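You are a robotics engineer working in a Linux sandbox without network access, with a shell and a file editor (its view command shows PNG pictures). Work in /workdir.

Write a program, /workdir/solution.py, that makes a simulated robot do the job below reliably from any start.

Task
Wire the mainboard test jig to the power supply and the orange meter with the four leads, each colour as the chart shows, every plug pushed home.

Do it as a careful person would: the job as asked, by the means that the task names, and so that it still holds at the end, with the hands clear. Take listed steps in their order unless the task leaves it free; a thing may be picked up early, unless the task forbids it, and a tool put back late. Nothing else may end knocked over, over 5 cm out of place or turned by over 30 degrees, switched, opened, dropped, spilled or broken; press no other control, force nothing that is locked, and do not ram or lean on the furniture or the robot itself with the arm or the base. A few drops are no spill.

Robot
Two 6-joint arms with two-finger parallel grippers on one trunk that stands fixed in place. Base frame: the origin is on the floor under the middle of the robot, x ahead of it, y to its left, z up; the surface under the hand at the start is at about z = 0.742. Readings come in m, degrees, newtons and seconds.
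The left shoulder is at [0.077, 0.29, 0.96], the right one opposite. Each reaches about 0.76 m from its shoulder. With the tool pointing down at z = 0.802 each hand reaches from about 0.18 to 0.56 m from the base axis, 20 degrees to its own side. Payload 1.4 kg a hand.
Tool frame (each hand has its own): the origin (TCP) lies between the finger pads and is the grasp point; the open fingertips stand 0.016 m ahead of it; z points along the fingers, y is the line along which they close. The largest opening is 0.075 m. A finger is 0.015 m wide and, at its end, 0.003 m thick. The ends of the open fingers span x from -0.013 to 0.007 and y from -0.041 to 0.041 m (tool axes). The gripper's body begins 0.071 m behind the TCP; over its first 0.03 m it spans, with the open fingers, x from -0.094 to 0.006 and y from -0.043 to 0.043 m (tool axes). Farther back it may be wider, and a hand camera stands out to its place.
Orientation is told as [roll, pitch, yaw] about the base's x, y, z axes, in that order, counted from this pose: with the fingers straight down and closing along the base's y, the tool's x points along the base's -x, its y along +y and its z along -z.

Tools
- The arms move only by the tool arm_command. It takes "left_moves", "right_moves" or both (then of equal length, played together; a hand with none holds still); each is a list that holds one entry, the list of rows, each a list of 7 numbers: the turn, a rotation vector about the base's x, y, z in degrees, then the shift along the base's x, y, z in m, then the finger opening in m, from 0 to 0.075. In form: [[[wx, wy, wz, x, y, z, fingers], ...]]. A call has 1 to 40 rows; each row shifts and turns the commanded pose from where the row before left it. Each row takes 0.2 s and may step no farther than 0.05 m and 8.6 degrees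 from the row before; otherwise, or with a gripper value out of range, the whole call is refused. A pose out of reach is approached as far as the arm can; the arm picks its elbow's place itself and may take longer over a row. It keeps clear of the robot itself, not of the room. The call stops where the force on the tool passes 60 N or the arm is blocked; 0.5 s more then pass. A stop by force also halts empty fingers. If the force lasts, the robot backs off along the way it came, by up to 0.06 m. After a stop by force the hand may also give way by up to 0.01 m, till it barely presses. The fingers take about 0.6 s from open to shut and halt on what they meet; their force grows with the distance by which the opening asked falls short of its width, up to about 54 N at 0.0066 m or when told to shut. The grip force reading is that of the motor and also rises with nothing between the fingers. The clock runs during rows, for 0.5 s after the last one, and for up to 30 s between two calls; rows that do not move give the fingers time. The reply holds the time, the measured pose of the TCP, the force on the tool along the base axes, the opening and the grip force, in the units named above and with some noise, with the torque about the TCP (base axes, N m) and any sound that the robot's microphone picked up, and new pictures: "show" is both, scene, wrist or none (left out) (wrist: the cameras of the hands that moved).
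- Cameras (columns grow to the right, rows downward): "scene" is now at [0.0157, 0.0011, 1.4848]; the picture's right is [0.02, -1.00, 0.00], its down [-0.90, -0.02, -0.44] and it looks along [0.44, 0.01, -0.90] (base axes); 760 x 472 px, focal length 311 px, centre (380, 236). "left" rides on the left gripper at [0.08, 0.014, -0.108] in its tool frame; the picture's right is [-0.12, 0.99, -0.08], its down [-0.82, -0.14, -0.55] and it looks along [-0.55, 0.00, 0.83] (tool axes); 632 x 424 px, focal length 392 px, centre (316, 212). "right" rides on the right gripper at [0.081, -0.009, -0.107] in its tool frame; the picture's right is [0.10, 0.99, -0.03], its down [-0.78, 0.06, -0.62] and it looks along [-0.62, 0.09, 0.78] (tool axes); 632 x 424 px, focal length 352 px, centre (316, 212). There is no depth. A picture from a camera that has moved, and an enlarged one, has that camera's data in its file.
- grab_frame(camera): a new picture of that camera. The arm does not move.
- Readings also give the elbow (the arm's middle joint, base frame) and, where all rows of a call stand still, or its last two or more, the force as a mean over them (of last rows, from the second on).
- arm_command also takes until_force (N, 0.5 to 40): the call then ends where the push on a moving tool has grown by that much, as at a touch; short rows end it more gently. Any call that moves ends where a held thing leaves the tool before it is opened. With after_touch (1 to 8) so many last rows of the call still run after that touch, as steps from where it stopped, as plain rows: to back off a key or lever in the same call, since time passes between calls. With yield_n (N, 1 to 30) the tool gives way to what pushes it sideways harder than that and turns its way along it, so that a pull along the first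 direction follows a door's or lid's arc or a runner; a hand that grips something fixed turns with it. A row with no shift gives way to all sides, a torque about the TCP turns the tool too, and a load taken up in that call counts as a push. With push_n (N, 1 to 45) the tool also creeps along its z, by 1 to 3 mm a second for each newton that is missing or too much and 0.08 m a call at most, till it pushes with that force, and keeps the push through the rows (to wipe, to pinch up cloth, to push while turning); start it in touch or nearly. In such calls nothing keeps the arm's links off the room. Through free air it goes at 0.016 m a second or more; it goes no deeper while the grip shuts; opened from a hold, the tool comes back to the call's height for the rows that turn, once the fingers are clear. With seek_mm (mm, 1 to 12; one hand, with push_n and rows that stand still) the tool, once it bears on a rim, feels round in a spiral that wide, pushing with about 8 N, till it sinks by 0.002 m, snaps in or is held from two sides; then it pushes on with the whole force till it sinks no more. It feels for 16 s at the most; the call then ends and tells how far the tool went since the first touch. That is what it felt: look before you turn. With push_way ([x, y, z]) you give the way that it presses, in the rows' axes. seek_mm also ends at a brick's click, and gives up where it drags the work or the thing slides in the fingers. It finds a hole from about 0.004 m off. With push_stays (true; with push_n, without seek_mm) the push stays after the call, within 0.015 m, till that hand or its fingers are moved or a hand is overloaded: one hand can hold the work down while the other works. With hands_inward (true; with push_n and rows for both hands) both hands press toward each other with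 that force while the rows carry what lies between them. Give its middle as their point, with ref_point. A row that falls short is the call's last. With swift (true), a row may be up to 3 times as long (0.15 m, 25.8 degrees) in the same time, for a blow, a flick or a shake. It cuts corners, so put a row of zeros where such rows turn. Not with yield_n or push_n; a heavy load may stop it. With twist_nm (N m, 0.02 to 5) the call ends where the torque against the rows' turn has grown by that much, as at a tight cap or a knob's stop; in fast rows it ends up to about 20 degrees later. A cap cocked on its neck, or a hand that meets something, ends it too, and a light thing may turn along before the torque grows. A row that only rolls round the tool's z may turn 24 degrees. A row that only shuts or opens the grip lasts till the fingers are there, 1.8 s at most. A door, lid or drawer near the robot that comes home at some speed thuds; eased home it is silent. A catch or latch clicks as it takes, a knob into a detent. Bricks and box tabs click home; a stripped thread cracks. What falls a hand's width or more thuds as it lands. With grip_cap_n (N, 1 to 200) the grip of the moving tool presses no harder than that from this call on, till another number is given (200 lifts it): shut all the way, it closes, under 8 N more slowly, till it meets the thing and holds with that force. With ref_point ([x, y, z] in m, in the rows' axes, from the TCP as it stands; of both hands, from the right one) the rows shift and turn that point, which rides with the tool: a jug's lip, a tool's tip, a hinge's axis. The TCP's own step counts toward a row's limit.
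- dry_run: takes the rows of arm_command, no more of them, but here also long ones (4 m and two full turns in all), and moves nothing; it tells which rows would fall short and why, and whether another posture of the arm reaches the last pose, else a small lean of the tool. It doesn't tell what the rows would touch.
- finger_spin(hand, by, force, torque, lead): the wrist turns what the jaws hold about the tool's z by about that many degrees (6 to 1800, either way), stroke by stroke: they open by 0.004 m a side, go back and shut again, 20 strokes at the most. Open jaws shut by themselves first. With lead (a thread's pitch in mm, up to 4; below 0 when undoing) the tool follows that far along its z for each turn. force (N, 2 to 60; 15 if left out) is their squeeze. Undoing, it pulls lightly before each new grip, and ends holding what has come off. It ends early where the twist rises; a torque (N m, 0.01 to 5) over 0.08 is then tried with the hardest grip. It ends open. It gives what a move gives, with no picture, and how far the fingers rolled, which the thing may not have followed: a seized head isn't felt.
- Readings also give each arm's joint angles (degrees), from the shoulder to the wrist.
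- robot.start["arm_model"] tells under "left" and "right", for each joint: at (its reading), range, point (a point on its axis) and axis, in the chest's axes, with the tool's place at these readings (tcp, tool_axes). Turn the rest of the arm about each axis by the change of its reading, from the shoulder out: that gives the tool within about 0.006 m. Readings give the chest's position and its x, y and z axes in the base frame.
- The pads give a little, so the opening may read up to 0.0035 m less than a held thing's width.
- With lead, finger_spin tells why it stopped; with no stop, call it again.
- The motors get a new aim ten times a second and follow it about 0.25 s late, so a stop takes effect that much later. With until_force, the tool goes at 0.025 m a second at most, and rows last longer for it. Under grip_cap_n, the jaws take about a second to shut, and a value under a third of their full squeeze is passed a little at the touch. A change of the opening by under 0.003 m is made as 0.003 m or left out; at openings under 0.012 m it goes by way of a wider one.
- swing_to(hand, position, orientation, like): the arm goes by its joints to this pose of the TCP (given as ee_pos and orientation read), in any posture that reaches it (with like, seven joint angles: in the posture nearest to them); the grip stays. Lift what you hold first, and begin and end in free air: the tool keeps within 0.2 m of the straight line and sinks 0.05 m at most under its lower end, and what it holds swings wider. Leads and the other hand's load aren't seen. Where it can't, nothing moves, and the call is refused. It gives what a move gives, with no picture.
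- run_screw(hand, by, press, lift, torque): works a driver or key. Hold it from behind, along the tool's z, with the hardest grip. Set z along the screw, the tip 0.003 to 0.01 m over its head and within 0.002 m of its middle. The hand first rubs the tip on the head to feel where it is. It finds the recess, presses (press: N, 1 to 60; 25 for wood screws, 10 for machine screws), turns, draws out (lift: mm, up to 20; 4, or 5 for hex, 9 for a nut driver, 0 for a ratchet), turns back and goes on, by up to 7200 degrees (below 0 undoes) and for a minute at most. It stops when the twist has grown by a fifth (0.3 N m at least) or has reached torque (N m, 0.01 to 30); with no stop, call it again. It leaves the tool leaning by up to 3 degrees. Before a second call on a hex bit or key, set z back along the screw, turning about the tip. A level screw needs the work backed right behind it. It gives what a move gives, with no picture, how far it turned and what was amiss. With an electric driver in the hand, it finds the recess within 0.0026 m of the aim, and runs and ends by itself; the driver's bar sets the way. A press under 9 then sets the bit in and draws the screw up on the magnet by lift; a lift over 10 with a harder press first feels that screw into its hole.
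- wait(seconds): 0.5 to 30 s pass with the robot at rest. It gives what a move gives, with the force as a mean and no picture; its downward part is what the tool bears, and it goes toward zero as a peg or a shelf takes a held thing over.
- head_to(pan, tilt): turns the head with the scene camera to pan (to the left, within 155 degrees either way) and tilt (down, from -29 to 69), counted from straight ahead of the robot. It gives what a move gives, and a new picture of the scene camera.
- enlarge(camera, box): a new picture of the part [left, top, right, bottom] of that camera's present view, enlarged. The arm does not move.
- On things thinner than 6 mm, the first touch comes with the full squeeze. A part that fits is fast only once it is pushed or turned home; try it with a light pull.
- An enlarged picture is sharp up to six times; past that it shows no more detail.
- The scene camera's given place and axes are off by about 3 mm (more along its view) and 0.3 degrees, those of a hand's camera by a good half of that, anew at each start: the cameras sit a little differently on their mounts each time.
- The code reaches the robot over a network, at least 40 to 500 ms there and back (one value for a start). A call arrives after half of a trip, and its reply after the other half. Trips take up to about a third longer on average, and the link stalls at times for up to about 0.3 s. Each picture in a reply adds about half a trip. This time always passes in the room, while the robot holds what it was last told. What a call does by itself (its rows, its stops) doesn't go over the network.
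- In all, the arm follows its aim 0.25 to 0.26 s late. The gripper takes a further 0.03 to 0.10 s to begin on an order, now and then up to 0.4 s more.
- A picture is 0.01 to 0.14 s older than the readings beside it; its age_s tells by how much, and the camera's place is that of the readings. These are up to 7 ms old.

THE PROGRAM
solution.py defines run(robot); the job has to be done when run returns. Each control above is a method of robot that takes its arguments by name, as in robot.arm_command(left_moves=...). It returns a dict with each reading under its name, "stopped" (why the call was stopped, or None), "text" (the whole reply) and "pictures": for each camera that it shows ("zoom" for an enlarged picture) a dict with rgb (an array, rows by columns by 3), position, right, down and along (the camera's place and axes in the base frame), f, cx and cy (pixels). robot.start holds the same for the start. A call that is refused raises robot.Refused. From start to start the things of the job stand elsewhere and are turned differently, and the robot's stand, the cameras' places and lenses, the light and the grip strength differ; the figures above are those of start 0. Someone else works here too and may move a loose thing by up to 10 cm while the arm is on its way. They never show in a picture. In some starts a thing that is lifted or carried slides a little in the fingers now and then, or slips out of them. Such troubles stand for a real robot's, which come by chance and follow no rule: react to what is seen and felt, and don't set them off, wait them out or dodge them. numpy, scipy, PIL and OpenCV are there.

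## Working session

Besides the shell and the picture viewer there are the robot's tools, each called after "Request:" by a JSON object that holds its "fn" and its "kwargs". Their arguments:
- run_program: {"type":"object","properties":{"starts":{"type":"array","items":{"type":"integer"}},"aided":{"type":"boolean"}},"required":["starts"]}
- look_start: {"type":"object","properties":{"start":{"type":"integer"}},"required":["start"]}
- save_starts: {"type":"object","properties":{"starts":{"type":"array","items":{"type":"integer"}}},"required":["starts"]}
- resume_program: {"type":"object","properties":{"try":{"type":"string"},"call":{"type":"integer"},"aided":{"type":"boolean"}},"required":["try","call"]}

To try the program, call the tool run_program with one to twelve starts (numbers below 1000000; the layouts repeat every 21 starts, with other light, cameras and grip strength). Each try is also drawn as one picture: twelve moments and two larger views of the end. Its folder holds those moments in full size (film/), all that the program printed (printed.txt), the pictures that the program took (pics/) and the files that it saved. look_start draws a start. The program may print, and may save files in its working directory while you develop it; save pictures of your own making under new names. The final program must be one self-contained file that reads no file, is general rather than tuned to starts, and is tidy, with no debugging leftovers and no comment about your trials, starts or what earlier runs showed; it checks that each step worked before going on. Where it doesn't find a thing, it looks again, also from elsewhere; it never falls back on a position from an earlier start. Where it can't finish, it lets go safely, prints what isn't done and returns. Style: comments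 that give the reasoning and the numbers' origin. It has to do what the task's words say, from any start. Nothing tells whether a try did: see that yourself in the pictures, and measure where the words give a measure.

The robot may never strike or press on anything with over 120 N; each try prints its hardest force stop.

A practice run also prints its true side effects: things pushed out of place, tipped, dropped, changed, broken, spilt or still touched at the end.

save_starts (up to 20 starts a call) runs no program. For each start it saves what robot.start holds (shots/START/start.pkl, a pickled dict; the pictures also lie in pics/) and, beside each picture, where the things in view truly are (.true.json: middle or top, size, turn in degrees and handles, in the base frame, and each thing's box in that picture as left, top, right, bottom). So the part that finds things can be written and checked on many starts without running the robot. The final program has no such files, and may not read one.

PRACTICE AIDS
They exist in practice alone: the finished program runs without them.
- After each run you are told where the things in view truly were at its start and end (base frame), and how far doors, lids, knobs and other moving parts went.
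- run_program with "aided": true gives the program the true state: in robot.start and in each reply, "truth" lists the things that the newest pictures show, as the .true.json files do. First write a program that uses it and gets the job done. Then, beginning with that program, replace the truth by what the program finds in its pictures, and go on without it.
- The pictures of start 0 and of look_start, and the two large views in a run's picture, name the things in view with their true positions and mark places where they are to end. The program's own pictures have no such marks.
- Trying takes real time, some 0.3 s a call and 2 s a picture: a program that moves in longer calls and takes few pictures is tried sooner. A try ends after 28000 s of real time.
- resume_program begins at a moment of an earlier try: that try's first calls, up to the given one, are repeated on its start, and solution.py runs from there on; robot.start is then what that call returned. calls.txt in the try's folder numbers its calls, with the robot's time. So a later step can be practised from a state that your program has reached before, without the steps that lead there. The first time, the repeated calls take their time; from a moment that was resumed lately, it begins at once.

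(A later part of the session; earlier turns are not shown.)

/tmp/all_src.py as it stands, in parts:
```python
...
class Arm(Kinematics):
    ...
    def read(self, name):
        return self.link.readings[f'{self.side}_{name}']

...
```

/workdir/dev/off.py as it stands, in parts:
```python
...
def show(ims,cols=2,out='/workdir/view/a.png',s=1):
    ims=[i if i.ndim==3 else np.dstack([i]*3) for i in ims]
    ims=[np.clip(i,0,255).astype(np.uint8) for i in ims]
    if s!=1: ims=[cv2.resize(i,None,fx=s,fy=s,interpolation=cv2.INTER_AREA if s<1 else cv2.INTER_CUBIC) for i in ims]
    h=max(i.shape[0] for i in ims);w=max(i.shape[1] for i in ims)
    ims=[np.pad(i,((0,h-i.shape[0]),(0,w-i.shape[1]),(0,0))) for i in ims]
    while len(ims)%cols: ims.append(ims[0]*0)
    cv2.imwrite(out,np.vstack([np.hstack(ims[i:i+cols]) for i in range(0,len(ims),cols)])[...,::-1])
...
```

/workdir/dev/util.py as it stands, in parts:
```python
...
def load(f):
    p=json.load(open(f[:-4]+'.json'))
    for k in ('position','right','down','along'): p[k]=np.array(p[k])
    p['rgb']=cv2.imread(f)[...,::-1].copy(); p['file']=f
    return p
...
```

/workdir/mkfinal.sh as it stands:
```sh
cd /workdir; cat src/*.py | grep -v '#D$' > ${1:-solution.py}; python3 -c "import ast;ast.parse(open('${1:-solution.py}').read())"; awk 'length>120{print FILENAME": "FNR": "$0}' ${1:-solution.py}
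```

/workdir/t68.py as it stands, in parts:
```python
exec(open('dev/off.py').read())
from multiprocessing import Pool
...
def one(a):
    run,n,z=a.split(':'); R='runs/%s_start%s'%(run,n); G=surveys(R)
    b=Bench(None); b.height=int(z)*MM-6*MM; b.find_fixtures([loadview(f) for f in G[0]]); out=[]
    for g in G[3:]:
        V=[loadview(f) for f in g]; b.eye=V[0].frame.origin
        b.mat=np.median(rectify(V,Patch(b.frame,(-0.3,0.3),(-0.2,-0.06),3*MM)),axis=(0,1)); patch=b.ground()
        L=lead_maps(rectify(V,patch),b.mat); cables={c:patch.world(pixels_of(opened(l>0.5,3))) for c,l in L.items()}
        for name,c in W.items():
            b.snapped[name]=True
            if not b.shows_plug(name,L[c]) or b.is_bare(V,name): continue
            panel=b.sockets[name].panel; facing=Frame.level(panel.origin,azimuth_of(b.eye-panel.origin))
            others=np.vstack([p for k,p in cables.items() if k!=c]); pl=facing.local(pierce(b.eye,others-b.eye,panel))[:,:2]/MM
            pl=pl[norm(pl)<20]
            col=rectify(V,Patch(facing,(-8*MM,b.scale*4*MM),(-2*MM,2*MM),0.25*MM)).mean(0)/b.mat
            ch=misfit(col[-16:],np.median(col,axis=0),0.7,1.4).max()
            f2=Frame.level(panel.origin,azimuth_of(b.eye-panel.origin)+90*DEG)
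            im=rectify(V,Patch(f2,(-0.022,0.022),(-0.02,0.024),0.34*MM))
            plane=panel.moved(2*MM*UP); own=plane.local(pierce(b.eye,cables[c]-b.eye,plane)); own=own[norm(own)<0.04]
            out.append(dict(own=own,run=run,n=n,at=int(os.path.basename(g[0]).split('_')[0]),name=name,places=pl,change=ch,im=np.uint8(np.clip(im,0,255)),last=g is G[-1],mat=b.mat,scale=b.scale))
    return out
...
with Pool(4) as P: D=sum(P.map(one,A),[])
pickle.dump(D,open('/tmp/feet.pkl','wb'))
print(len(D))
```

Request:
{"fn": "run_program", "kwargs": {"starts": [130,131,117,96,151,152,138,77,99,80,56,60]}}

```text
start 130: the program ran to its end; ended at 1192 s after 656 calls; force stops 0; side effects: none; picture: runs/092_start130/film.png
truly, at the start (base frame, m): red patch lead middle [0.396, -0.115, 0.75]; red banana plug middle [0.441, 0.107, 0.752], turned -5.0 degrees; red banana plug middle [0.356, -0.303, 0.752], turned 57.0 degrees; yellow patch lead middle [0.372, -0.18, 0.75]; yellow banana plug middle [0.396, 0.019, 0.753], turned 11.0 degrees; yellow banana plug middle [0.352, -0.387, 0.752], turned 38.0 degrees; black patch lead middle [0.36, 0.046, 0.749]; black banana plug middle [0.398, 0.273, 0.752], turned -3.0 degrees; black banana plug middle [0.276, -0.168, 0.752], turned -12.0 degrees; blue patch lead middle [0.318, -0.203, 0.75]; blue banana plug middle [0.395, 0.018, 0.764], turned -27.0 degrees; blue banana plug middle [0.29, -0.434, 0.752], turned 7.0 degrees; orange meter middle [0.474, -0.433, 0.764], turned -100.0 degrees; small power supply middle [0.564, 0.124, 0.808], turned -73.0 degrees; door middle [-0.076, 0.611, 1.006], turned to 0.0 degrees (shut 0.0, open 100.0)
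truly, at the end (base frame, m): red patch lead middle [0.41, 0.011, 0.775]; red banana plug middle [0.506, 0.071, 0.778], turned -75.0 degrees; red banana plug middle [0.497, -0.042, 0.782], turned -58.0 degrees; yellow patch lead middle [0.489, -0.381, 0.853]; yellow banana plug middle [0.418, -0.449, 0.785], turned -16.0 degrees; yellow banana plug middle [0.463, -0.237, 0.782], turned -135.0 degrees; black patch lead middle [0.405, 0.006, 0.778]; black banana plug middle [0.486, 0.136, 0.779], turned -74.0 degrees; black banana plug middle [0.487, -0.098, 0.782], turned -72.0 degrees; blue patch lead middle [0.464, -0.287, 0.806]; blue banana plug middle [0.422, -0.424, 0.785], turned 61.0 degrees; blue banana plug middle [0.473, -0.182, 0.782], turned -79.0 degrees; door lever middle [0.208, 0.562, 1.027], turned to -0.0 degrees (shut 0.0, open 40.0)
truly, parts that move: door turns from 0 (shut) to 100 (open) degrees: 0 at the start, 0 to 0 on the way, 0 at the end; door lever turns from 0 (shut) to 40 (open) degrees: -0 at the start, -0 to -0 on the way, -0 at the end

start 131: the program ran to its end; ended at 1488 s after 877 calls; force stops 0; side effects: none; picture: runs/092_start131/film.png
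truly, at the start (base frame, m): red patch lead middle [0.396, 0.059, 0.75]; red banana plug middle [0.405, 0.292, 0.751], turned 3.0 degrees; red banana plug middle [0.398, -0.171, 0.756], turned 13.0 degrees; yellow patch lead middle [0.4, -0.018, 0.75]; yellow banana plug middle [0.394, 0.21, 0.751], turned 15.0 degrees; yellow banana plug middle [0.404, -0.249, 0.751], turned 3.0 degrees; black patch lead middle [0.387, 0.134, 0.749]; black banana plug middle [0.34, 0.363, 0.751], turned 11.0 degrees; black banana plug middle [0.435, -0.096, 0.751], turned 13.0 degrees; blue patch lead middle [0.4, -0.094, 0.75]; blue banana plug middle [0.372, 0.137, 0.751], turned 2.0 degrees; blue banana plug middle [0.442, -0.324, 0.751], turned 3.0 degrees; small power supply middle [0.536, 0.316, 0.806], turned -73.0 degrees; orange meter middle [0.537, -0.218, 0.763], turned -92.0 degrees
truly, at the end (base frame, m): red patch lead middle [0.476, 0.281, 0.839]; red banana plug middle [0.507, 0.171, 0.78], turned 42.0 degrees; red banana plug middle [0.48, 0.264, 0.777], turned -74.0 degrees; yellow patch lead middle [0.473, -0.087, 0.793]; yellow banana plug middle [0.485, -0.241, 0.784], turned 116.0 degrees; yellow banana plug middle [0.501, -0.024, 0.78], turned -64.0 degrees; black patch lead middle [0.411, 0.195, 0.766]; black banana plug middle [0.505, 0.115, 0.78], turned 70.0 degrees; black banana plug middle [0.46, 0.327, 0.777], turned 108.0 degrees; blue patch lead middle [0.483, -0.094, 0.796]; blue banana plug middle [0.486, -0.216, 0.784], turned -73.0 degrees; blue banana plug middle [0.502, 0.032, 0.78], turned 119.0 degrees

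start 117: the program ran to its end; ended at 1333 s after 762 calls; force stops 0; side effects: none; picture: runs/092_start117/film.png
truly, at the start (base frame, m): red patch lead middle [0.444, 0.115, 0.74]; red banana plug middle [0.452, 0.34, 0.74], turned -30.0 degrees; red banana plug middle [0.511, -0.073, 0.74], turned 44.0 degrees; yellow patch lead middle [0.434, 0.026, 0.739]; yellow banana plug middle [0.359, 0.228, 0.74], turned 44.0 degrees; yellow banana plug middle [0.441, -0.204, 0.74], turned 9.0 degrees; black patch lead middle [0.395, 0.196, 0.737]; black banana plug middle [0.371, 0.41, 0.74], turned -43.0 degrees; black banana plug middle [0.396, -0.018, 0.74], turned -36.0 degrees; blue patch lead middle [0.304, 0.051, 0.736]; blue banana plug middle [0.323, 0.263, 0.74], turned -37.0 degrees; blue banana plug middle [0.382, -0.158, 0.74], turned -1.0 degrees; small power supply middle [0.553, 0.424, 0.797], turned -103.0 degrees; orange meter middle [0.599, -0.155, 0.752], turned -87.0 degrees
truly, at the end (base frame, m): red patch lead middle [0.441, 0.282, 0.758]; red banana plug middle [0.531, 0.232, 0.77], turned 80.0 degrees; red banana plug middle [0.474, 0.406, 0.767], turned 77.0 degrees; yellow patch lead middle [0.602, -0.067, 0.792]; yellow banana plug middle [0.543, 0.031, 0.77], turned -127.0 degrees; yellow banana plug middle [0.547, -0.184, 0.774], turned -160.0 degrees; black patch lead middle [0.486, 0.325, 0.768]; black banana plug middle [0.49, 0.474, 0.767], turned -103.0 degrees; black banana plug middle [0.535, 0.175, 0.77], turned -98.0 degrees; blue patch lead middle [0.523, -0.004, 0.78]; blue banana plug middle [0.545, -0.158, 0.774], turned 97.0 degrees; blue banana plug middle [0.54, 0.088, 0.77], turned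 -66.0 degrees

start 96: the program ran to its end; ended at 1466 s after 891 calls; force stops 0; side effects: none; picture: runs/092_start96/film.png
truly, at the start (base frame, m): red patch lead middle [0.447, 0.115, 0.739]; red banana plug middle [0.451, 0.344, 0.74], turned -20.0 degrees; red banana plug middle [0.512, -0.077, 0.74], turned 39.0 degrees; yellow patch lead middle [0.436, 0.025, 0.739]; yellow banana plug middle [0.36, 0.228, 0.74], turned 43.0 degrees; yellow banana plug middle [0.44, -0.208, 0.74], turned 2.0 degrees; black patch lead middle [0.395, 0.196, 0.737]; black banana plug middle [0.371, 0.412, 0.74], turned -40.0 degrees; black banana plug middle [0.397, -0.018, 0.74], turned -37.0 degrees; blue patch lead middle [0.303, 0.051, 0.736]; blue banana plug middle [0.323, 0.264, 0.74], turned -38.0 degrees; blue banana plug middle [0.384, -0.159, 0.74], turned 3.0 degrees; small power supply middle [0.552, 0.425, 0.797], turned -103.0 degrees; orange meter middle [0.599, -0.155, 0.752], turned -87.0 degrees
truly, at the end (base frame, m): red patch lead middle [0.434, 0.336, 0.766]; red banana plug middle [0.474, 0.407, 0.767], turned -104.0 degrees; red banana plug middle [0.531, 0.233, 0.77], turned -41.0 degrees; yellow patch lead middle [0.491, -0.048, 0.819]; yellow banana plug middle [0.547, -0.184, 0.774], turned 121.0 degrees; yellow banana plug middle [0.543, 0.031, 0.77], turned -59.0 degrees; black patch lead middle [0.461, 0.322, 0.759]; black banana plug middle [0.535, 0.175, 0.77], turned 140.0 degrees; black banana plug middle [0.49, 0.475, 0.767], turned 77.0 degrees; blue patch lead middle [0.521, -0.038, 0.802]; blue banana plug middle [0.546, -0.158, 0.774], turned 112.0 degrees; blue banana plug middle [0.54, 0.088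, 0.77], turned -63.0 degrees

start 151: the program ran to its end; ended at 1221 s after 729 calls; force stops 0; side effects: none; picture: runs/092_start151/film.png
truly, at the start (base frame, m): red patch lead middle [0.396, -0.115, 0.75]; red banana plug middle [0.44, 0.107, 0.752], turned -5.0 degrees; red banana plug middle [0.357, -0.3, 0.752], turned 60.0 degrees; yellow patch lead middle [0.372, -0.18, 0.75]; yellow banana plug middle [0.396, 0.017, 0.753], turned 11.0 degrees; yellow banana plug middle [0.352, -0.386, 0.752], turned 40.0 degrees; black patch lead middle [0.359, 0.042, 0.749]; black banana plug middle [0.4, 0.264, 0.752], turned -13.0 degrees; black banana plug middle [0.277, -0.165, 0.752], turned -7.0 degrees; blue patch lead middle [0.302, -0.198, 0.75]; blue banana plug middle [0.346, 0.033, 0.752], turned -16.0 degrees; blue banana plug middle [0.289, -0.433, 0.752], turned 2.0 degrees; orange meter middle [0.474, -0.433, 0.764], turned -100.0 degrees; small power supply middle [0.564, 0.124, 0.808], turned -73.0 degrees
truly, at the end (base frame, m): red patch lead middle [0.431, -0.054, 0.795]; red banana plug middle [0.506, 0.071, 0.779], turned 107.0 degrees; red banana plug middle [0.497, -0.042, 0.782], turned -59.0 degrees; yellow patch lead middle [0.406, -0.328, 0.811]; yellow banana plug middle [0.418, -0.449, 0.785], turned -16.0 degrees; yellow banana plug middle [0.463, -0.237, 0.782], turned -136.0 degrees; black patch lead middle [0.42, -0.021, 0.772]; black banana plug middle [0.487, -0.098, 0.782], turned 56.0 degrees; black banana plug middle [0.486, 0.136, 0.779], turned 107.0 degrees; blue patch lead middle [0.424, -0.252, 0.823]; blue banana plug middle [0.422, -0.424, 0.785], turned 167.0 degrees; blue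 banana plug middle [0.473, -0.182, 0.782], turned -78.0 degrees; door lever middle [0.208, 0.562, 1.027], turned to -0.0 degrees (shut 0.0, open 40.0)
truly, parts that move: door lever turns from 0 (shut) to 40 (open) degrees: -0 at the start, -0 to -0 on the way, -0 at the end

start 152: the program ran to its end; ended at 1221 s after 692 calls; force stops 0; side effects: none; picture: runs/092_start152/film.png
truly, at the start (base frame, m): red patch lead middle [0.395, 0.058, 0.75]; red banana plug middle [0.406, 0.291, 0.751], turned 3.0 degrees; red banana plug middle [0.397, -0.171, 0.756], turned 15.0 degrees; yellow patch lead middle [0.399, -0.018, 0.75]; yellow banana plug middle [0.393, 0.209, 0.751], turned 15.0 degrees; yellow banana plug middle [0.404, -0.25, 0.751], turned 2.0 degrees; black patch lead middle [0.386, 0.134, 0.749]; black banana plug middle [0.34, 0.364, 0.751], turned 11.0 degrees; black banana plug middle [0.435, -0.095, 0.751], turned 15.0 degrees; blue patch lead middle [0.399, -0.094, 0.75]; blue banana plug middle [0.372, 0.136, 0.751], turned 0.0 degrees; blue banana plug middle [0.442, -0.324, 0.751], turned 2.0 degrees; small power supply middle [0.536, 0.316, 0.806], turned -73.0 degrees; orange meter middle [0.537, -0.218, 0.763], turned -92.0 degrees
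truly, at the end (base frame, m): red patch lead middle [0.428, 0.234, 0.784]; red banana plug middle [0.507, 0.171, 0.78], turned -48.0 degrees; red banana plug middle [0.479, 0.264, 0.777], turned -73.0 degrees; yellow patch lead middle [0.467, -0.089, 0.793]; yellow banana plug middle [0.484, -0.242, 0.784], turned 117.0 degrees; yellow banana plug middle [0.501, -0.024, 0.78], turned -63.0 degrees; black patch lead middle [0.426, 0.17, 0.773]; black banana plug middle [0.505, 0.115, 0.78], turned 71.0 degrees; black banana plug middle [0.46, 0.328, 0.777], turned -72.0 degrees; blue patch lead middle [0.488, -0.082, 0.8]; blue banana plug middle [0.485, -0.216, 0.784], turned 19.0 degrees; blue banana plug middle [0.502, 0.032, 0.78], turned -125.0 degrees

start 138: the program ran to its end; ended at 1265 s after 706 calls; force stops 0; side effects: none; picture: runs/092_start138/film.png
truly, at the start (base frame, m): red patch lead middle [0.447, 0.115, 0.74]; red banana plug middle [0.451, 0.343, 0.74], turned -22.0 degrees; red banana plug middle [0.511, -0.076, 0.74], turned 41.0 degrees; yellow patch lead middle [0.436, 0.025, 0.739]; yellow banana plug middle [0.36, 0.227, 0.74], turned 43.0 degrees; yellow banana plug middle [0.44, -0.209, 0.74], turned 3.0 degrees; black patch lead middle [0.396, 0.196, 0.737]; black banana plug middle [0.37, 0.413, 0.74], turned -38.0 degrees; black banana plug middle [0.397, -0.018, 0.74], turned -36.0 degrees; blue patch lead middle [0.303, 0.051, 0.736]; blue banana plug middle [0.323, 0.264, 0.74], turned -38.0 degrees; blue banana plug middle [0.384, -0.16, 0.74], turned 3.0 degrees; small power supply middle [0.553, 0.424, 0.797], turned -103.0 degrees; orange meter middle [0.599, -0.155, 0.752], turned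 -87.0 degrees
truly, at the end (base frame, m): red patch lead middle [0.469, 0.304, 0.766]; red banana plug middle [0.531, 0.232, 0.772], turned 85.0 degrees; red banana plug middle [0.475, 0.407, 0.767], turned -102.0 degrees; yellow patch lead middle [0.531, -0.095, 0.789]; yellow banana plug middle [0.543, 0.031, 0.77], turned -118.0 degrees; yellow banana plug middle [0.548, -0.184, 0.773], turned 122.0 degrees; black patch lead middle [0.455, 0.325, 0.774]; black banana plug middle [0.535, 0.175, 0.77], turned 142.0 degrees; black banana plug middle [0.491, 0.474, 0.767], turned 76.0 degrees; blue patch lead middle [0.526, -0.006, 0.782]; blue banana plug middle [0.547, -0.158, 0.774], turned 55.0 degrees; blue banana plug middle [0.54, 0.088, 0.77], turned -66.0 degrees

start 77: the program ran to its end; ended at 1368 s after 782 calls; force stops 0; side effects: none; picture: runs/092_start77/film.png
truly, at the start (base frame, m): red patch lead middle [0.472, 0.287, 0.741]; red banana plug middle [0.355, 0.457, 0.744], turned 69.0 degrees; red banana plug middle [0.48, 0.062, 0.744], turned -16.0 degrees; yellow patch lead middle [0.407, 0.032, 0.741]; yellow banana plug middle [0.41, 0.221, 0.744], turned -42.0 degrees; yellow banana plug middle [0.542, -0.145, 0.744], turned 52.0 degrees; black patch lead middle [0.415, 0.378, 0.741]; black banana plug middle [0.39, 0.612, 0.744], turned 2.0 degrees; black banana plug middle [0.453, 0.145, 0.744], turned 10.0 degrees; blue patch lead middle [0.32, 0.016, 0.74]; blue banana plug middle [0.294, 0.24, 0.744], turned 22.0 degrees; blue banana plug middle [0.379, -0.168, 0.744], turned 72.0 degrees; small power supply middle [0.538, 0.514, 0.801], turned -102.0 degrees
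truly, at the end (base frame, m): red patch lead middle [0.445, 0.367, 0.769]; red banana plug middle [0.516, 0.327, 0.774], turned 98.0 degrees; red banana plug middle [0.46, 0.495, 0.771], turned 78.0 degrees; yellow patch lead middle [0.558, 0.045, 0.795]; yellow banana plug middle [0.592, -0.084, 0.778], turned 28.0 degrees; yellow banana plug middle [0.557, 0.128, 0.775], turned -59.0 degrees; black patch lead middle [0.441, 0.411, 0.767]; black banana plug middle [0.527, 0.27, 0.775], turned 149.0 degrees; black banana plug middle [0.474, 0.563, 0.771], turned -101.0 degrees; blue patch lead middle [0.535, 0.091, 0.789]; blue banana plug middle [0.586, -0.058, 0.778], turned 122.0 degrees; blue banana plug middle [0.545, 0.185, 0.775], turned -38.0 degrees

start 99: the program ran to its end; ended at 1364 s after 790 calls; force stops 0; side effects: none; picture: runs/092_start99/film.png
truly, at the start (base frame, m): red patch lead middle [0.439, 0.239, 0.744]; red banana plug middle [0.383, 0.47, 0.747], turned 15.0 degrees; red banana plug middle [0.494, 0.008, 0.747], turned 14.0 degrees; yellow patch lead middle [0.378, 0.185, 0.744]; yellow banana plug middle [0.325, 0.397, 0.747], turned 40.0 degrees; yellow banana plug middle [0.466, -0.01, 0.747], turned 56.0 degrees; black patch lead middle [0.401, 0.3, 0.744]; black banana plug middle [0.319, 0.502, 0.747], turned 45.0 degrees; black banana plug middle [0.438, 0.069, 0.747], turned 11.0 degrees; blue patch lead middle [0.368, 0.064, 0.744]; blue banana plug middle [0.321, 0.256, 0.747], turned 53.0 degrees; blue banana plug middle [0.397, -0.126, 0.747], turned 63.0 degrees; small power supply middle [0.509, 0.527, 0.805], turned -96.0 degrees
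truly, at the end (base frame, m): red patch lead middle [0.433, 0.392, 0.771]; red banana plug middle [0.52, 0.348, 0.778], turned 102.0 degrees; red banana plug middle [0.432, 0.5, 0.775], turned -98.0 degrees; yellow patch lead middle [0.587, 0.034, 0.806]; yellow banana plug middle [0.566, 0.146, 0.778], turned 67.0 degrees; yellow banana plug middle [0.604, -0.064, 0.782], turned -49.0 degrees; black patch lead middle [0.452, 0.417, 0.775]; black banana plug middle [0.533, 0.29, 0.778], turned 99.0 degrees; black banana plug middle [0.439, 0.57, 0.775], turned -96.0 degrees; blue patch lead middle [0.547, 0.107, 0.789]; blue banana plug middle [0.598, -0.038, 0.782], turned 124.0 degrees; blue banana plug middle [0.553, 0.204, 0.778], turned -36.0 degrees

start 80: the program ran to its end; ended at 1798 s after 843 calls; force stops 0; side effects: none; picture: runs/092_start80/film.png
truly, at the start (base frame, m): red patch lead middle [0.39, 0.024, 0.743]; red banana plug middle [0.368, 0.254, 0.746], turned 6.0 degrees; red banana plug middle [0.395, -0.21, 0.746], turned 6.0 degrees; yellow patch lead middle [0.35, -0.079, 0.743]; yellow banana plug middle [0.415, 0.144, 0.747], turned -23.0 degrees; yellow banana plug middle [0.366, -0.305, 0.746], turned 24.0 degrees; black patch lead middle [0.414, 0.078, 0.743]; black banana plug middle [0.435, 0.307, 0.746], turned -29.0 degrees; black banana plug middle [0.421, -0.157, 0.746], turned 2.0 degrees; blue patch lead middle [0.274, -0.267, 0.743]; blue banana plug middle [0.299, -0.053, 0.746], turned -24.0 degrees; blue banana plug middle [0.355, -0.479, 0.746], turned 20.0 degrees; orange meter middle [0.5, -0.384, 0.758], turned -95.0 degrees; small power supply middle [0.534, 0.203, 0.801],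 turned -131.0 degrees
truly, at the end (base frame, m): red patch lead middle [0.419, 0.099, 0.759]; red banana plug middle [0.49, 0.007, 0.775], turned 59.0 degrees; red banana plug middle [0.458, 0.223, 0.772], turned 49.0 degrees; yellow patch lead middle [0.456, -0.266, 0.8]; yellow banana plug middle [0.445, -0.405, 0.779], turned 15.0 degrees; yellow banana plug middle [0.473, -0.19, 0.775], turned -82.0 degrees; black patch lead middle [0.457, 0.119, 0.78]; black banana plug middle [0.485, -0.049, 0.775], turned 55.0 degrees; black banana plug middle [0.502, 0.275, 0.772], turned 49.0 degrees; blue patch lead middle [0.52, -0.277, 0.815]; blue banana plug middle [0.478, -0.134, 0.775], turned 39.0 degrees; blue banana plug middle [0.448, -0.38, 0.779], turned -99.0 degrees; door lever middle [0.153, 0.585, 1.021], turned to -0.0 degrees (shut 0.0, open 40.0)
truly, parts that move: door lever turns from 0 (shut) to 40 (open) degrees: -0 at the start, -0 to -0 on the way, -0 at the end

start 56: the program ran to its end; ended at 1440 s after 882 calls; force stops 0; side effects: none; picture: runs/092_start56/film.png
truly, at the start (base frame, m): red patch lead middle [0.472, 0.287, 0.741]; red banana plug middle [0.355, 0.458, 0.744], turned 69.0 degrees; red banana plug middle [0.48, 0.061, 0.744], turned -16.0 degrees; yellow patch lead middle [0.408, 0.031, 0.741]; yellow banana plug middle [0.41, 0.221, 0.744], turned -42.0 degrees; yellow banana plug middle [0.543, -0.146, 0.744], turned 51.0 degrees; black patch lead middle [0.415, 0.378, 0.741]; black banana plug middle [0.389, 0.612, 0.744], turned 2.0 degrees; black banana plug middle [0.453, 0.145, 0.744], turned 10.0 degrees; blue patch lead middle [0.325, 0.014, 0.74]; blue banana plug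 middle [0.294, 0.241, 0.744], turned 22.0 degrees; blue banana plug middle [0.385, -0.19, 0.744], turned 56.0 degrees; small power supply middle [0.538, 0.514, 0.801], turned -102.0 degrees; orange meter middle [0.639, -0.047, 0.757], turned -78.0 degrees
truly, at the end (base frame, m): red patch lead middle [0.431, 0.418, 0.765]; red banana plug middle [0.516, 0.327, 0.775], turned 98.0 degrees; red banana plug middle [0.46, 0.494, 0.771], turned 79.0 degrees; yellow patch lead middle [0.557, 0.044, 0.794]; yellow banana plug middle [0.592, -0.084, 0.778], turned 129.0 degrees; yellow banana plug middle [0.557, 0.128, 0.775], turned -51.0 degrees; black patch lead middle [0.442, 0.41, 0.768]; black banana plug middle [0.528, 0.27, 0.775], turned 151.0 degrees; black banana plug middle [0.474, 0.562, 0.771], turned 78.0 degrees; blue patch lead middle [0.537, 0.09, 0.785]; blue banana plug middle [0.586, -0.059, 0.778], turned 123.0 degrees; blue banana plug middle [0.545, 0.185, 0.775], turned -54.0 degrees

start 60: the program ran to its end; ended at 1471 s after 902 calls; force stops 0; side effects: none; picture: runs/092_start60/film.png
truly, at the start (base frame, m): red patch lead middle [0.497, 0.076, 0.752]; red banana plug middle [0.486, 0.309, 0.756], turned -20.0 degrees; red banana plug middle [0.531, -0.157, 0.756], turned -3.0 degrees; yellow patch lead middle [0.448, -0.115, 0.752]; yellow banana plug middle [0.473, 0.099, 0.756], turned -24.0 degrees; yellow banana plug middle [0.455, -0.335, 0.756], turned -32.0 degrees; black patch lead middle [0.389, 0.084, 0.755]; black banana plug middle [0.388, 0.294, 0.756], turned -32.0 degrees; black banana plug middle [0.402, -0.135, 0.756], turned 7.0 degrees; blue patch lead middle [0.381, 0.088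, 0.753]; blue banana plug middle [0.348, 0.304, 0.756], turned -31.0 degrees; blue banana plug middle [0.416, -0.138, 0.756], turned 11.0 degrees; small power supply middle [0.599, 0.344, 0.813], turned -58.0 degrees; orange meter middle [0.629, -0.225, 0.768], turned -86.0 degrees
truly, at the end (base frame, m): red patch lead middle [0.516, 0.146, 0.788]; red banana plug middle [0.557, 0.164, 0.786], turned 86.0 degrees; red banana plug middle [0.556, 0.275, 0.783], turned -59.0 degrees; yellow patch lead middle [0.587, -0.174, 0.833]; yellow banana plug middle [0.571, -0.041, 0.786], turned 54.0 degrees; yellow banana plug middle [0.576, -0.255, 0.79], turned 118.0 degrees; black patch lead middle [0.489, 0.164, 0.781]; black banana plug middle [0.561, 0.105, 0.786], turned 77.0 degrees; black banana plug middle [0.518, 0.335, 0.783], turned -57.0 degrees; blue patch lead middle [0.56, -0.083, 0.807]; blue banana plug middle [0.575, -0.229, 0.79], turned 17.0 degrees; blue banana plug middle [0.567, 0.018, 0.786], turned -152.0 degrees
```

```bash
cd /workdir; bash mkfinal.sh; for n in 130 131 117 96 151 152 138 77 99 80 56 60; do echo "== $n"; grep -E "PROUD|UNSEEN|reseat|comb|supply score|SUPPLY|All eight|Not done|: the |: no |Traceback" runs/092_start$n/printed.txt | cut -c1-140 | uniq -c; done; python3 fin.py 092 130:752 131:751 117:740 96:740 151:752 152:751 138:740 77:744 99:747 80:746 56:744 60:756
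```

```text
== 130
      1 All eight plugs are home.
== 131
      2 PROUD ['jig TEST']
      1   comb right 320 15 38 True
      1 reseat jig TEST right 2.0 [0.87 0.   0.48]
      1   reseat 0.0104 [14.2  0.   2.9]
      1 All eight plugs are home.
== 117
      1 All eight plugs are home.
== 96
      1   [325] heard None stopped stopped in row 2 (left hand): the arm was blocked; the commanded pose is now the measured one
      1 jig 19 V: stopped in row 2 (left hand): the arm was blocked; the commanded pose is now the measured one.
      1   [330] heard None stopped stopped in row 2 (left hand): the arm was blocked; the commanded pose is now the measured one
      1 Clearing away: stopped in row 2 (left hand): the arm was blocked; the commanded pose is now the measured one.
      1   [335] heard None stopped stopped in row 2 (left hand): the arm was blocked; the commanded pose is now the measured one
      1 Clearing away: stopped in row 2 (left hand): the arm was blocked; the commanded pose is now the measured one.
      1   [339] heard None stopped stopped in row 7 (left hand): the arm was blocked; the commanded pose is now the measured one
      1 Clearing away: stopped in row 7 (left hand): the arm was blocked; the commanded pose is now the measured one.
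      1 supply +: the fingers stayed 0.0 mm apart and did not get the red lead.
      2 PROUD ['jig REF']
      1 All eight plugs are home.
== 151
      1 PROUD ['jig TEST']
      1 All eight plugs are home.
== 152
      1 All eight plugs are home.
== 138
      1 ["left hand out of reach, approached as far as the arm can: row 1 (row 1: the arm can't take that pose from this posture; short by 0.0 m and
      2 PROUD ['jig GND']
      1 PROUD ['jig 19 V', 'jig GND']
      1 All eight plugs are home.
== 77
      4 PROUD ['jig 19 V']
      1   comb left 100 0 25 False
      1 reseat jig 19 V left 1.9 [0.87 0.   0.48]
      1   reseat 0.0108 [12.5  0.6  2.9]
      1 All eight plugs are home.
== 99
      1 All eight plugs are home.
== 80
      1 meter COM: the fingers stayed 9.7 mm apart and did not get the blue lead.
      1 All eight plugs are home.
== 56
      5 PROUD ['jig 19 V']
      1   comb left 100 0 25 False
      1 reseat jig 19 V left 1.9 [0.87 0.   0.48]
      1   reseat 0.0109 [11.9  0.6  3.4]
      1 All eight plugs are home.
== 60
      1 ["right hand out of reach, approached as far as the arm can: row 1 (row 1: the arm can't take that pose from this posture; short by 0.003 m 
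      1 ["right hand out of reach, approached as far as the arm can: row 1 (row 1: the arm can't take that pose from this posture; short by 0.005 m 
      1 ["right hand out of reach, approached as far as the arm can: row 1 (row 1: the arm can't take that pose from this posture; short by 0.006 m 
      1 ["right hand out of reach, approached as far as the arm can: row 1 (row 1: the arm can't take that pose from this posture; short by 0.008 m 
      1 ["right hand out of reach, approached as far as the arm can: row 1 (row 1: the arm can't take that pose from this posture; short by 0.009 m 
      1 ["right hand out of reach, approached as far as the arm can: row 1 (row 1: the arm can't take that pose from this posture; short by 0.011 m 
      1 ["right hand out of reach, approached as far as the arm can: row 1 (row 1: the arm can't take that pose from this posture; short by 0.012 m 
      1 ["right hand out of reach, approached as far as the arm can: row 1 (row 1: the arm can't take that pose from this posture; short by 0.016 m 
      1 ["right hand out of reach, approached as far as the arm can: row 1 (row 1: the arm can't take that pose from this posture; short by 0.019 m 
      1 ["right hand out of reach, approached as far as the arm can: row 1 (row 1: the arm can't take that pose from this posture; short by 0.012 m 
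      1 ["right hand out of reach, approached as far as the arm can: row 2 (row 2: the arm can't take that pose from this posture; short by 0.031 m 
      2 ["right hand out of reach, approached as far as the arm can: row 1 (row 1: the arm can't take that pose from this posture; short by 0.005 m 
      1 ["right hand out of reach, approached as far as the arm can: row 1 (row 1: the arm can't take that pose from this posture; short by 0.016 m 
      1 ["right hand out of reach, approached as far as the arm can: row 1 (row 1: the arm can't take that pose from this posture; short by 0.011 m 
      1 jig REF: the pin came out of the hole again.
      1 All eight plugs are home.
runs/092_start130 supply moved 0 mm 0 deg ['black', 'red', 'red', 'black', 'blue', 'yellow', 'blue', 'yellow']
runs/092_start131 supply moved 0 mm 0 deg ['black', 'red', 'red', 'black', 'blue', 'yellow', 'blue', 'yellow']
runs/092_start117 supply moved 1 mm 1 deg ['black', 'red', 'red', 'black', 'blue', 'yellow', 'blue', 'yellow']
runs/092_start96 supply moved 0 mm 0 deg ['black', 'red', 'red', 'black', 'blue', 'yellow', 'blue', 'yellow']
runs/092_start151 supply moved 0 mm 0 deg ['black', 'red', 'red', 'black', 'blue', 'yellow', 'blue', 'yellow']
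runs/092_start152 supply moved 0 mm 0 deg ['black', 'red', 'red', 'black', 'blue', 'yellow', 'blue', 'yellow']
runs/092_start138 supply moved 0 mm 1 deg ['black', 'red', 'red', 'black', 'blue', 'yellow', 'blue', 'yellow']
runs/092_start77 supply moved 0 mm 0 deg ['black', 'red', 'red', 'black', 'blue', 'yellow', 'blue', 'yellow']
runs/092_start99 supply moved 0 mm 0 deg ['black', 'red', 'red', 'black', 'blue', 'yellow', 'blue', 'yellow']
runs/092_start80 supply moved 0 mm 0 deg ['black', 'red', 'red', 'black', 'blue', 'yellow', 'blue', 'yellow']
runs/092_start56 supply moved 0 mm 0 deg ['black', 'red', 'red', 'black', 'blue', 'yellow', 'blue', 'yellow']
runs/092_start60 supply moved 0 mm 0 deg ['black', 'red', 'red', 'black', 'blue', 'yellow', 'blue', 'yellow']
```

View /workdir/view/b.png

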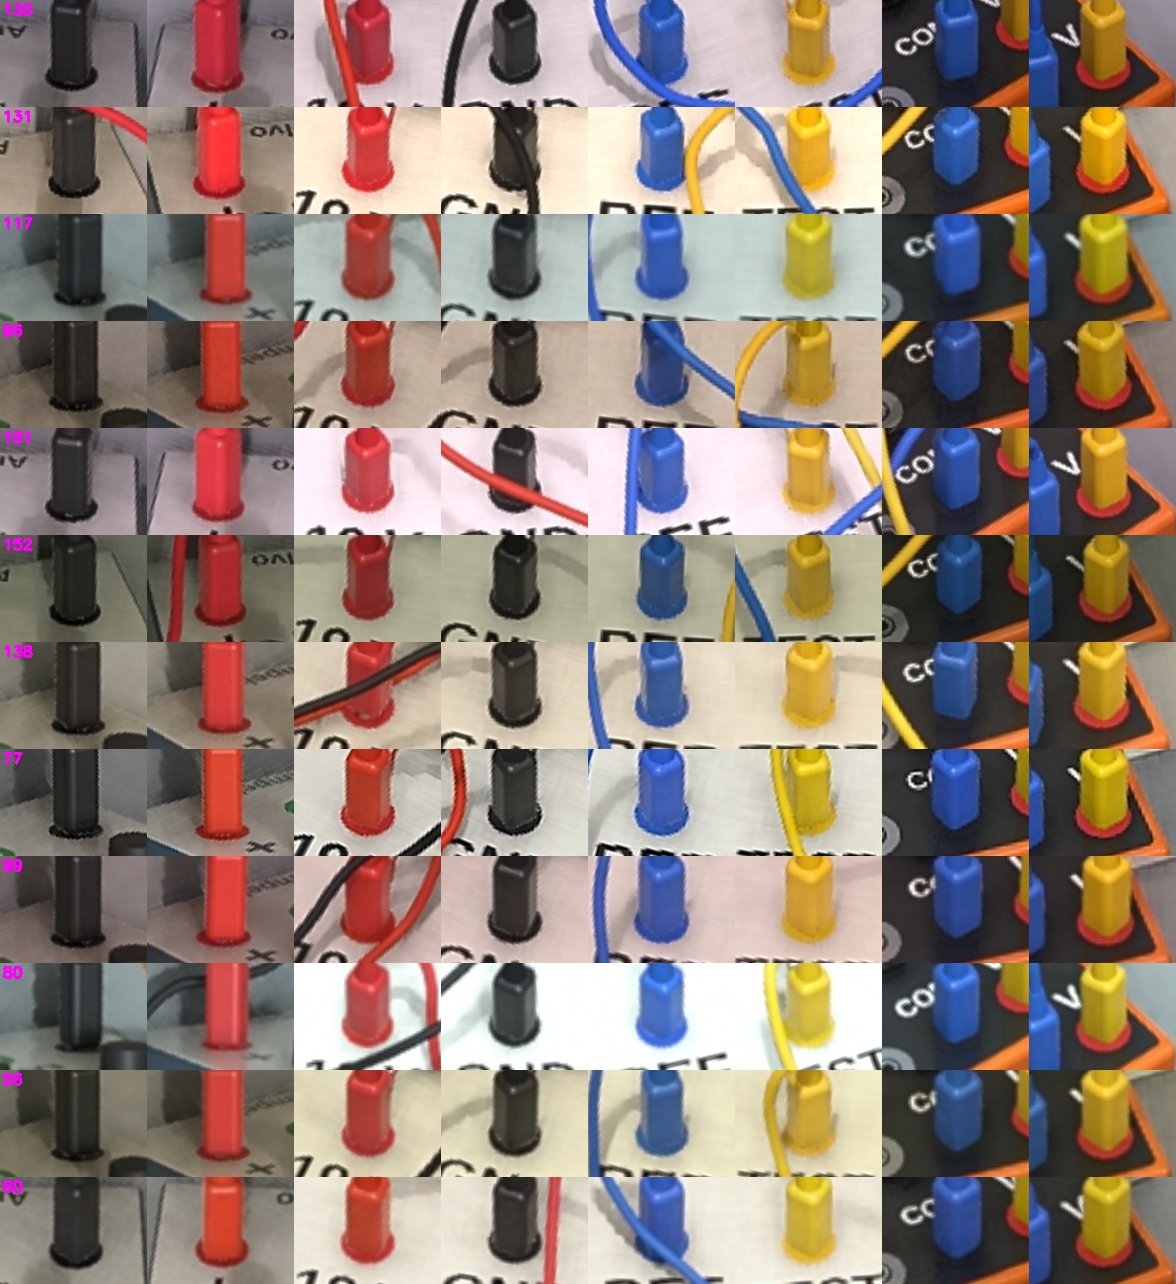

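View /workdir/view/a.png

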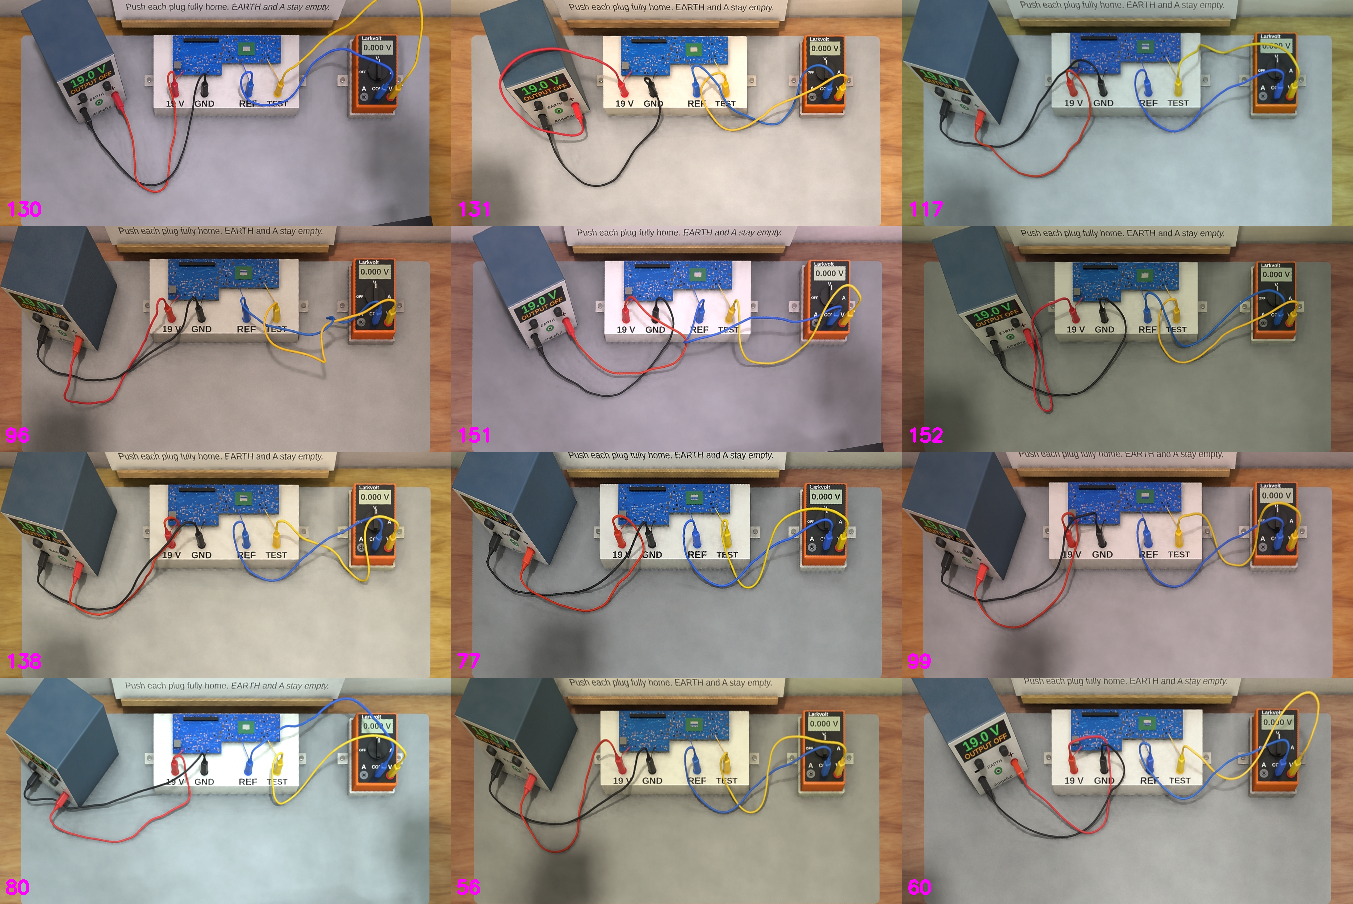

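```bash
cd /workdir && sed -i "s/^A=\[.*/A=['092:'+a for a in '130:752 131:751 117:740 96:740 151:752 152:751 138:740 77:744 99:747 80:746 56:744 60:756'.split()]/; s/Pool(4)/Pool(2)/; s/(-0.022,0.022),(-0.02,0.024),0.34\*MM/(-0.012,0.012),(-0.012,0.03),0.25*MM/" t68.py && sed -i 's/out.append(dict(own=own,/out.append(dict(eye=b.eye-panel.origin,own=own,/' t68.py && python3 t68.py && cat > t69.py <<'E'
exec(open('dev/off.py').read())
D=pickle.load(open('/tmp/feet.pkl','rb'))
def hid(d,x0=-2,x1=6,y=3):
    p=d['places']; return bool(np.any((p[:,0]>x0)&(p[:,0]<x1)&(abs(p[:,1])<y)))
print(np.histogram([d['change'] for d in D if not hid(d)],np.arange(0,0.2,0.01)))
ims=[]
for d in D:
    if (d['change']>0.08 and not hid(d)) or (d['n']=='138' and '19' in d['name']):
        im=cv2.resize(d['im'],None,fx=1.3,fy=1.3,interpolation=cv2.INTER_CUBIC); cv2.putText(im,'%s@%d %.2f'%(d['n'],d['at'],d['change']),(1,11),0,0.42,(255,0,255),1); cv2.putText(im,'h'*hid(d),(1,210),0,0.5,(0,160,0),2); ims.append(im)
print(len(ims)); show(ims[:60],12)
E
python3 t69.py; grep -n "def misfit" -A8 src/d_see.py
```

```text
471
(array([133,  84,  78,  69,  32,  27,   1,   3,   2,   1,   0,   0,   0,   0,   2,   1,   0,   0,   0]), array([0.  , 0.01, 0.02, 0.03, 0.04, 0.05, 0.06, 0.07, 0.08, 0.09, 0.1 , 0.11, 0.12, 0.13, 0.14, 0.15, 0.16, 0.17, 0.18, 0.19]))
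12
86:def misfit(image, colour, darkest, brightest):
87-    """Each pixel's distance from a colour that may be lit more or less brightly."""
88-    colour = np.float32(colour)
89-    shade = np.clip((image * colour).sum(-1) / ((colour ** 2).sum(-1) + 1e-6), darkest, brightest)
90-    return norm(image - shade[..., None] * colour)
91-
92-
93-def lead_maps(image, mat):
94-    """For each lead colour, how surely (0 to 1) each pixel has it rather than another's or the background's."""
```

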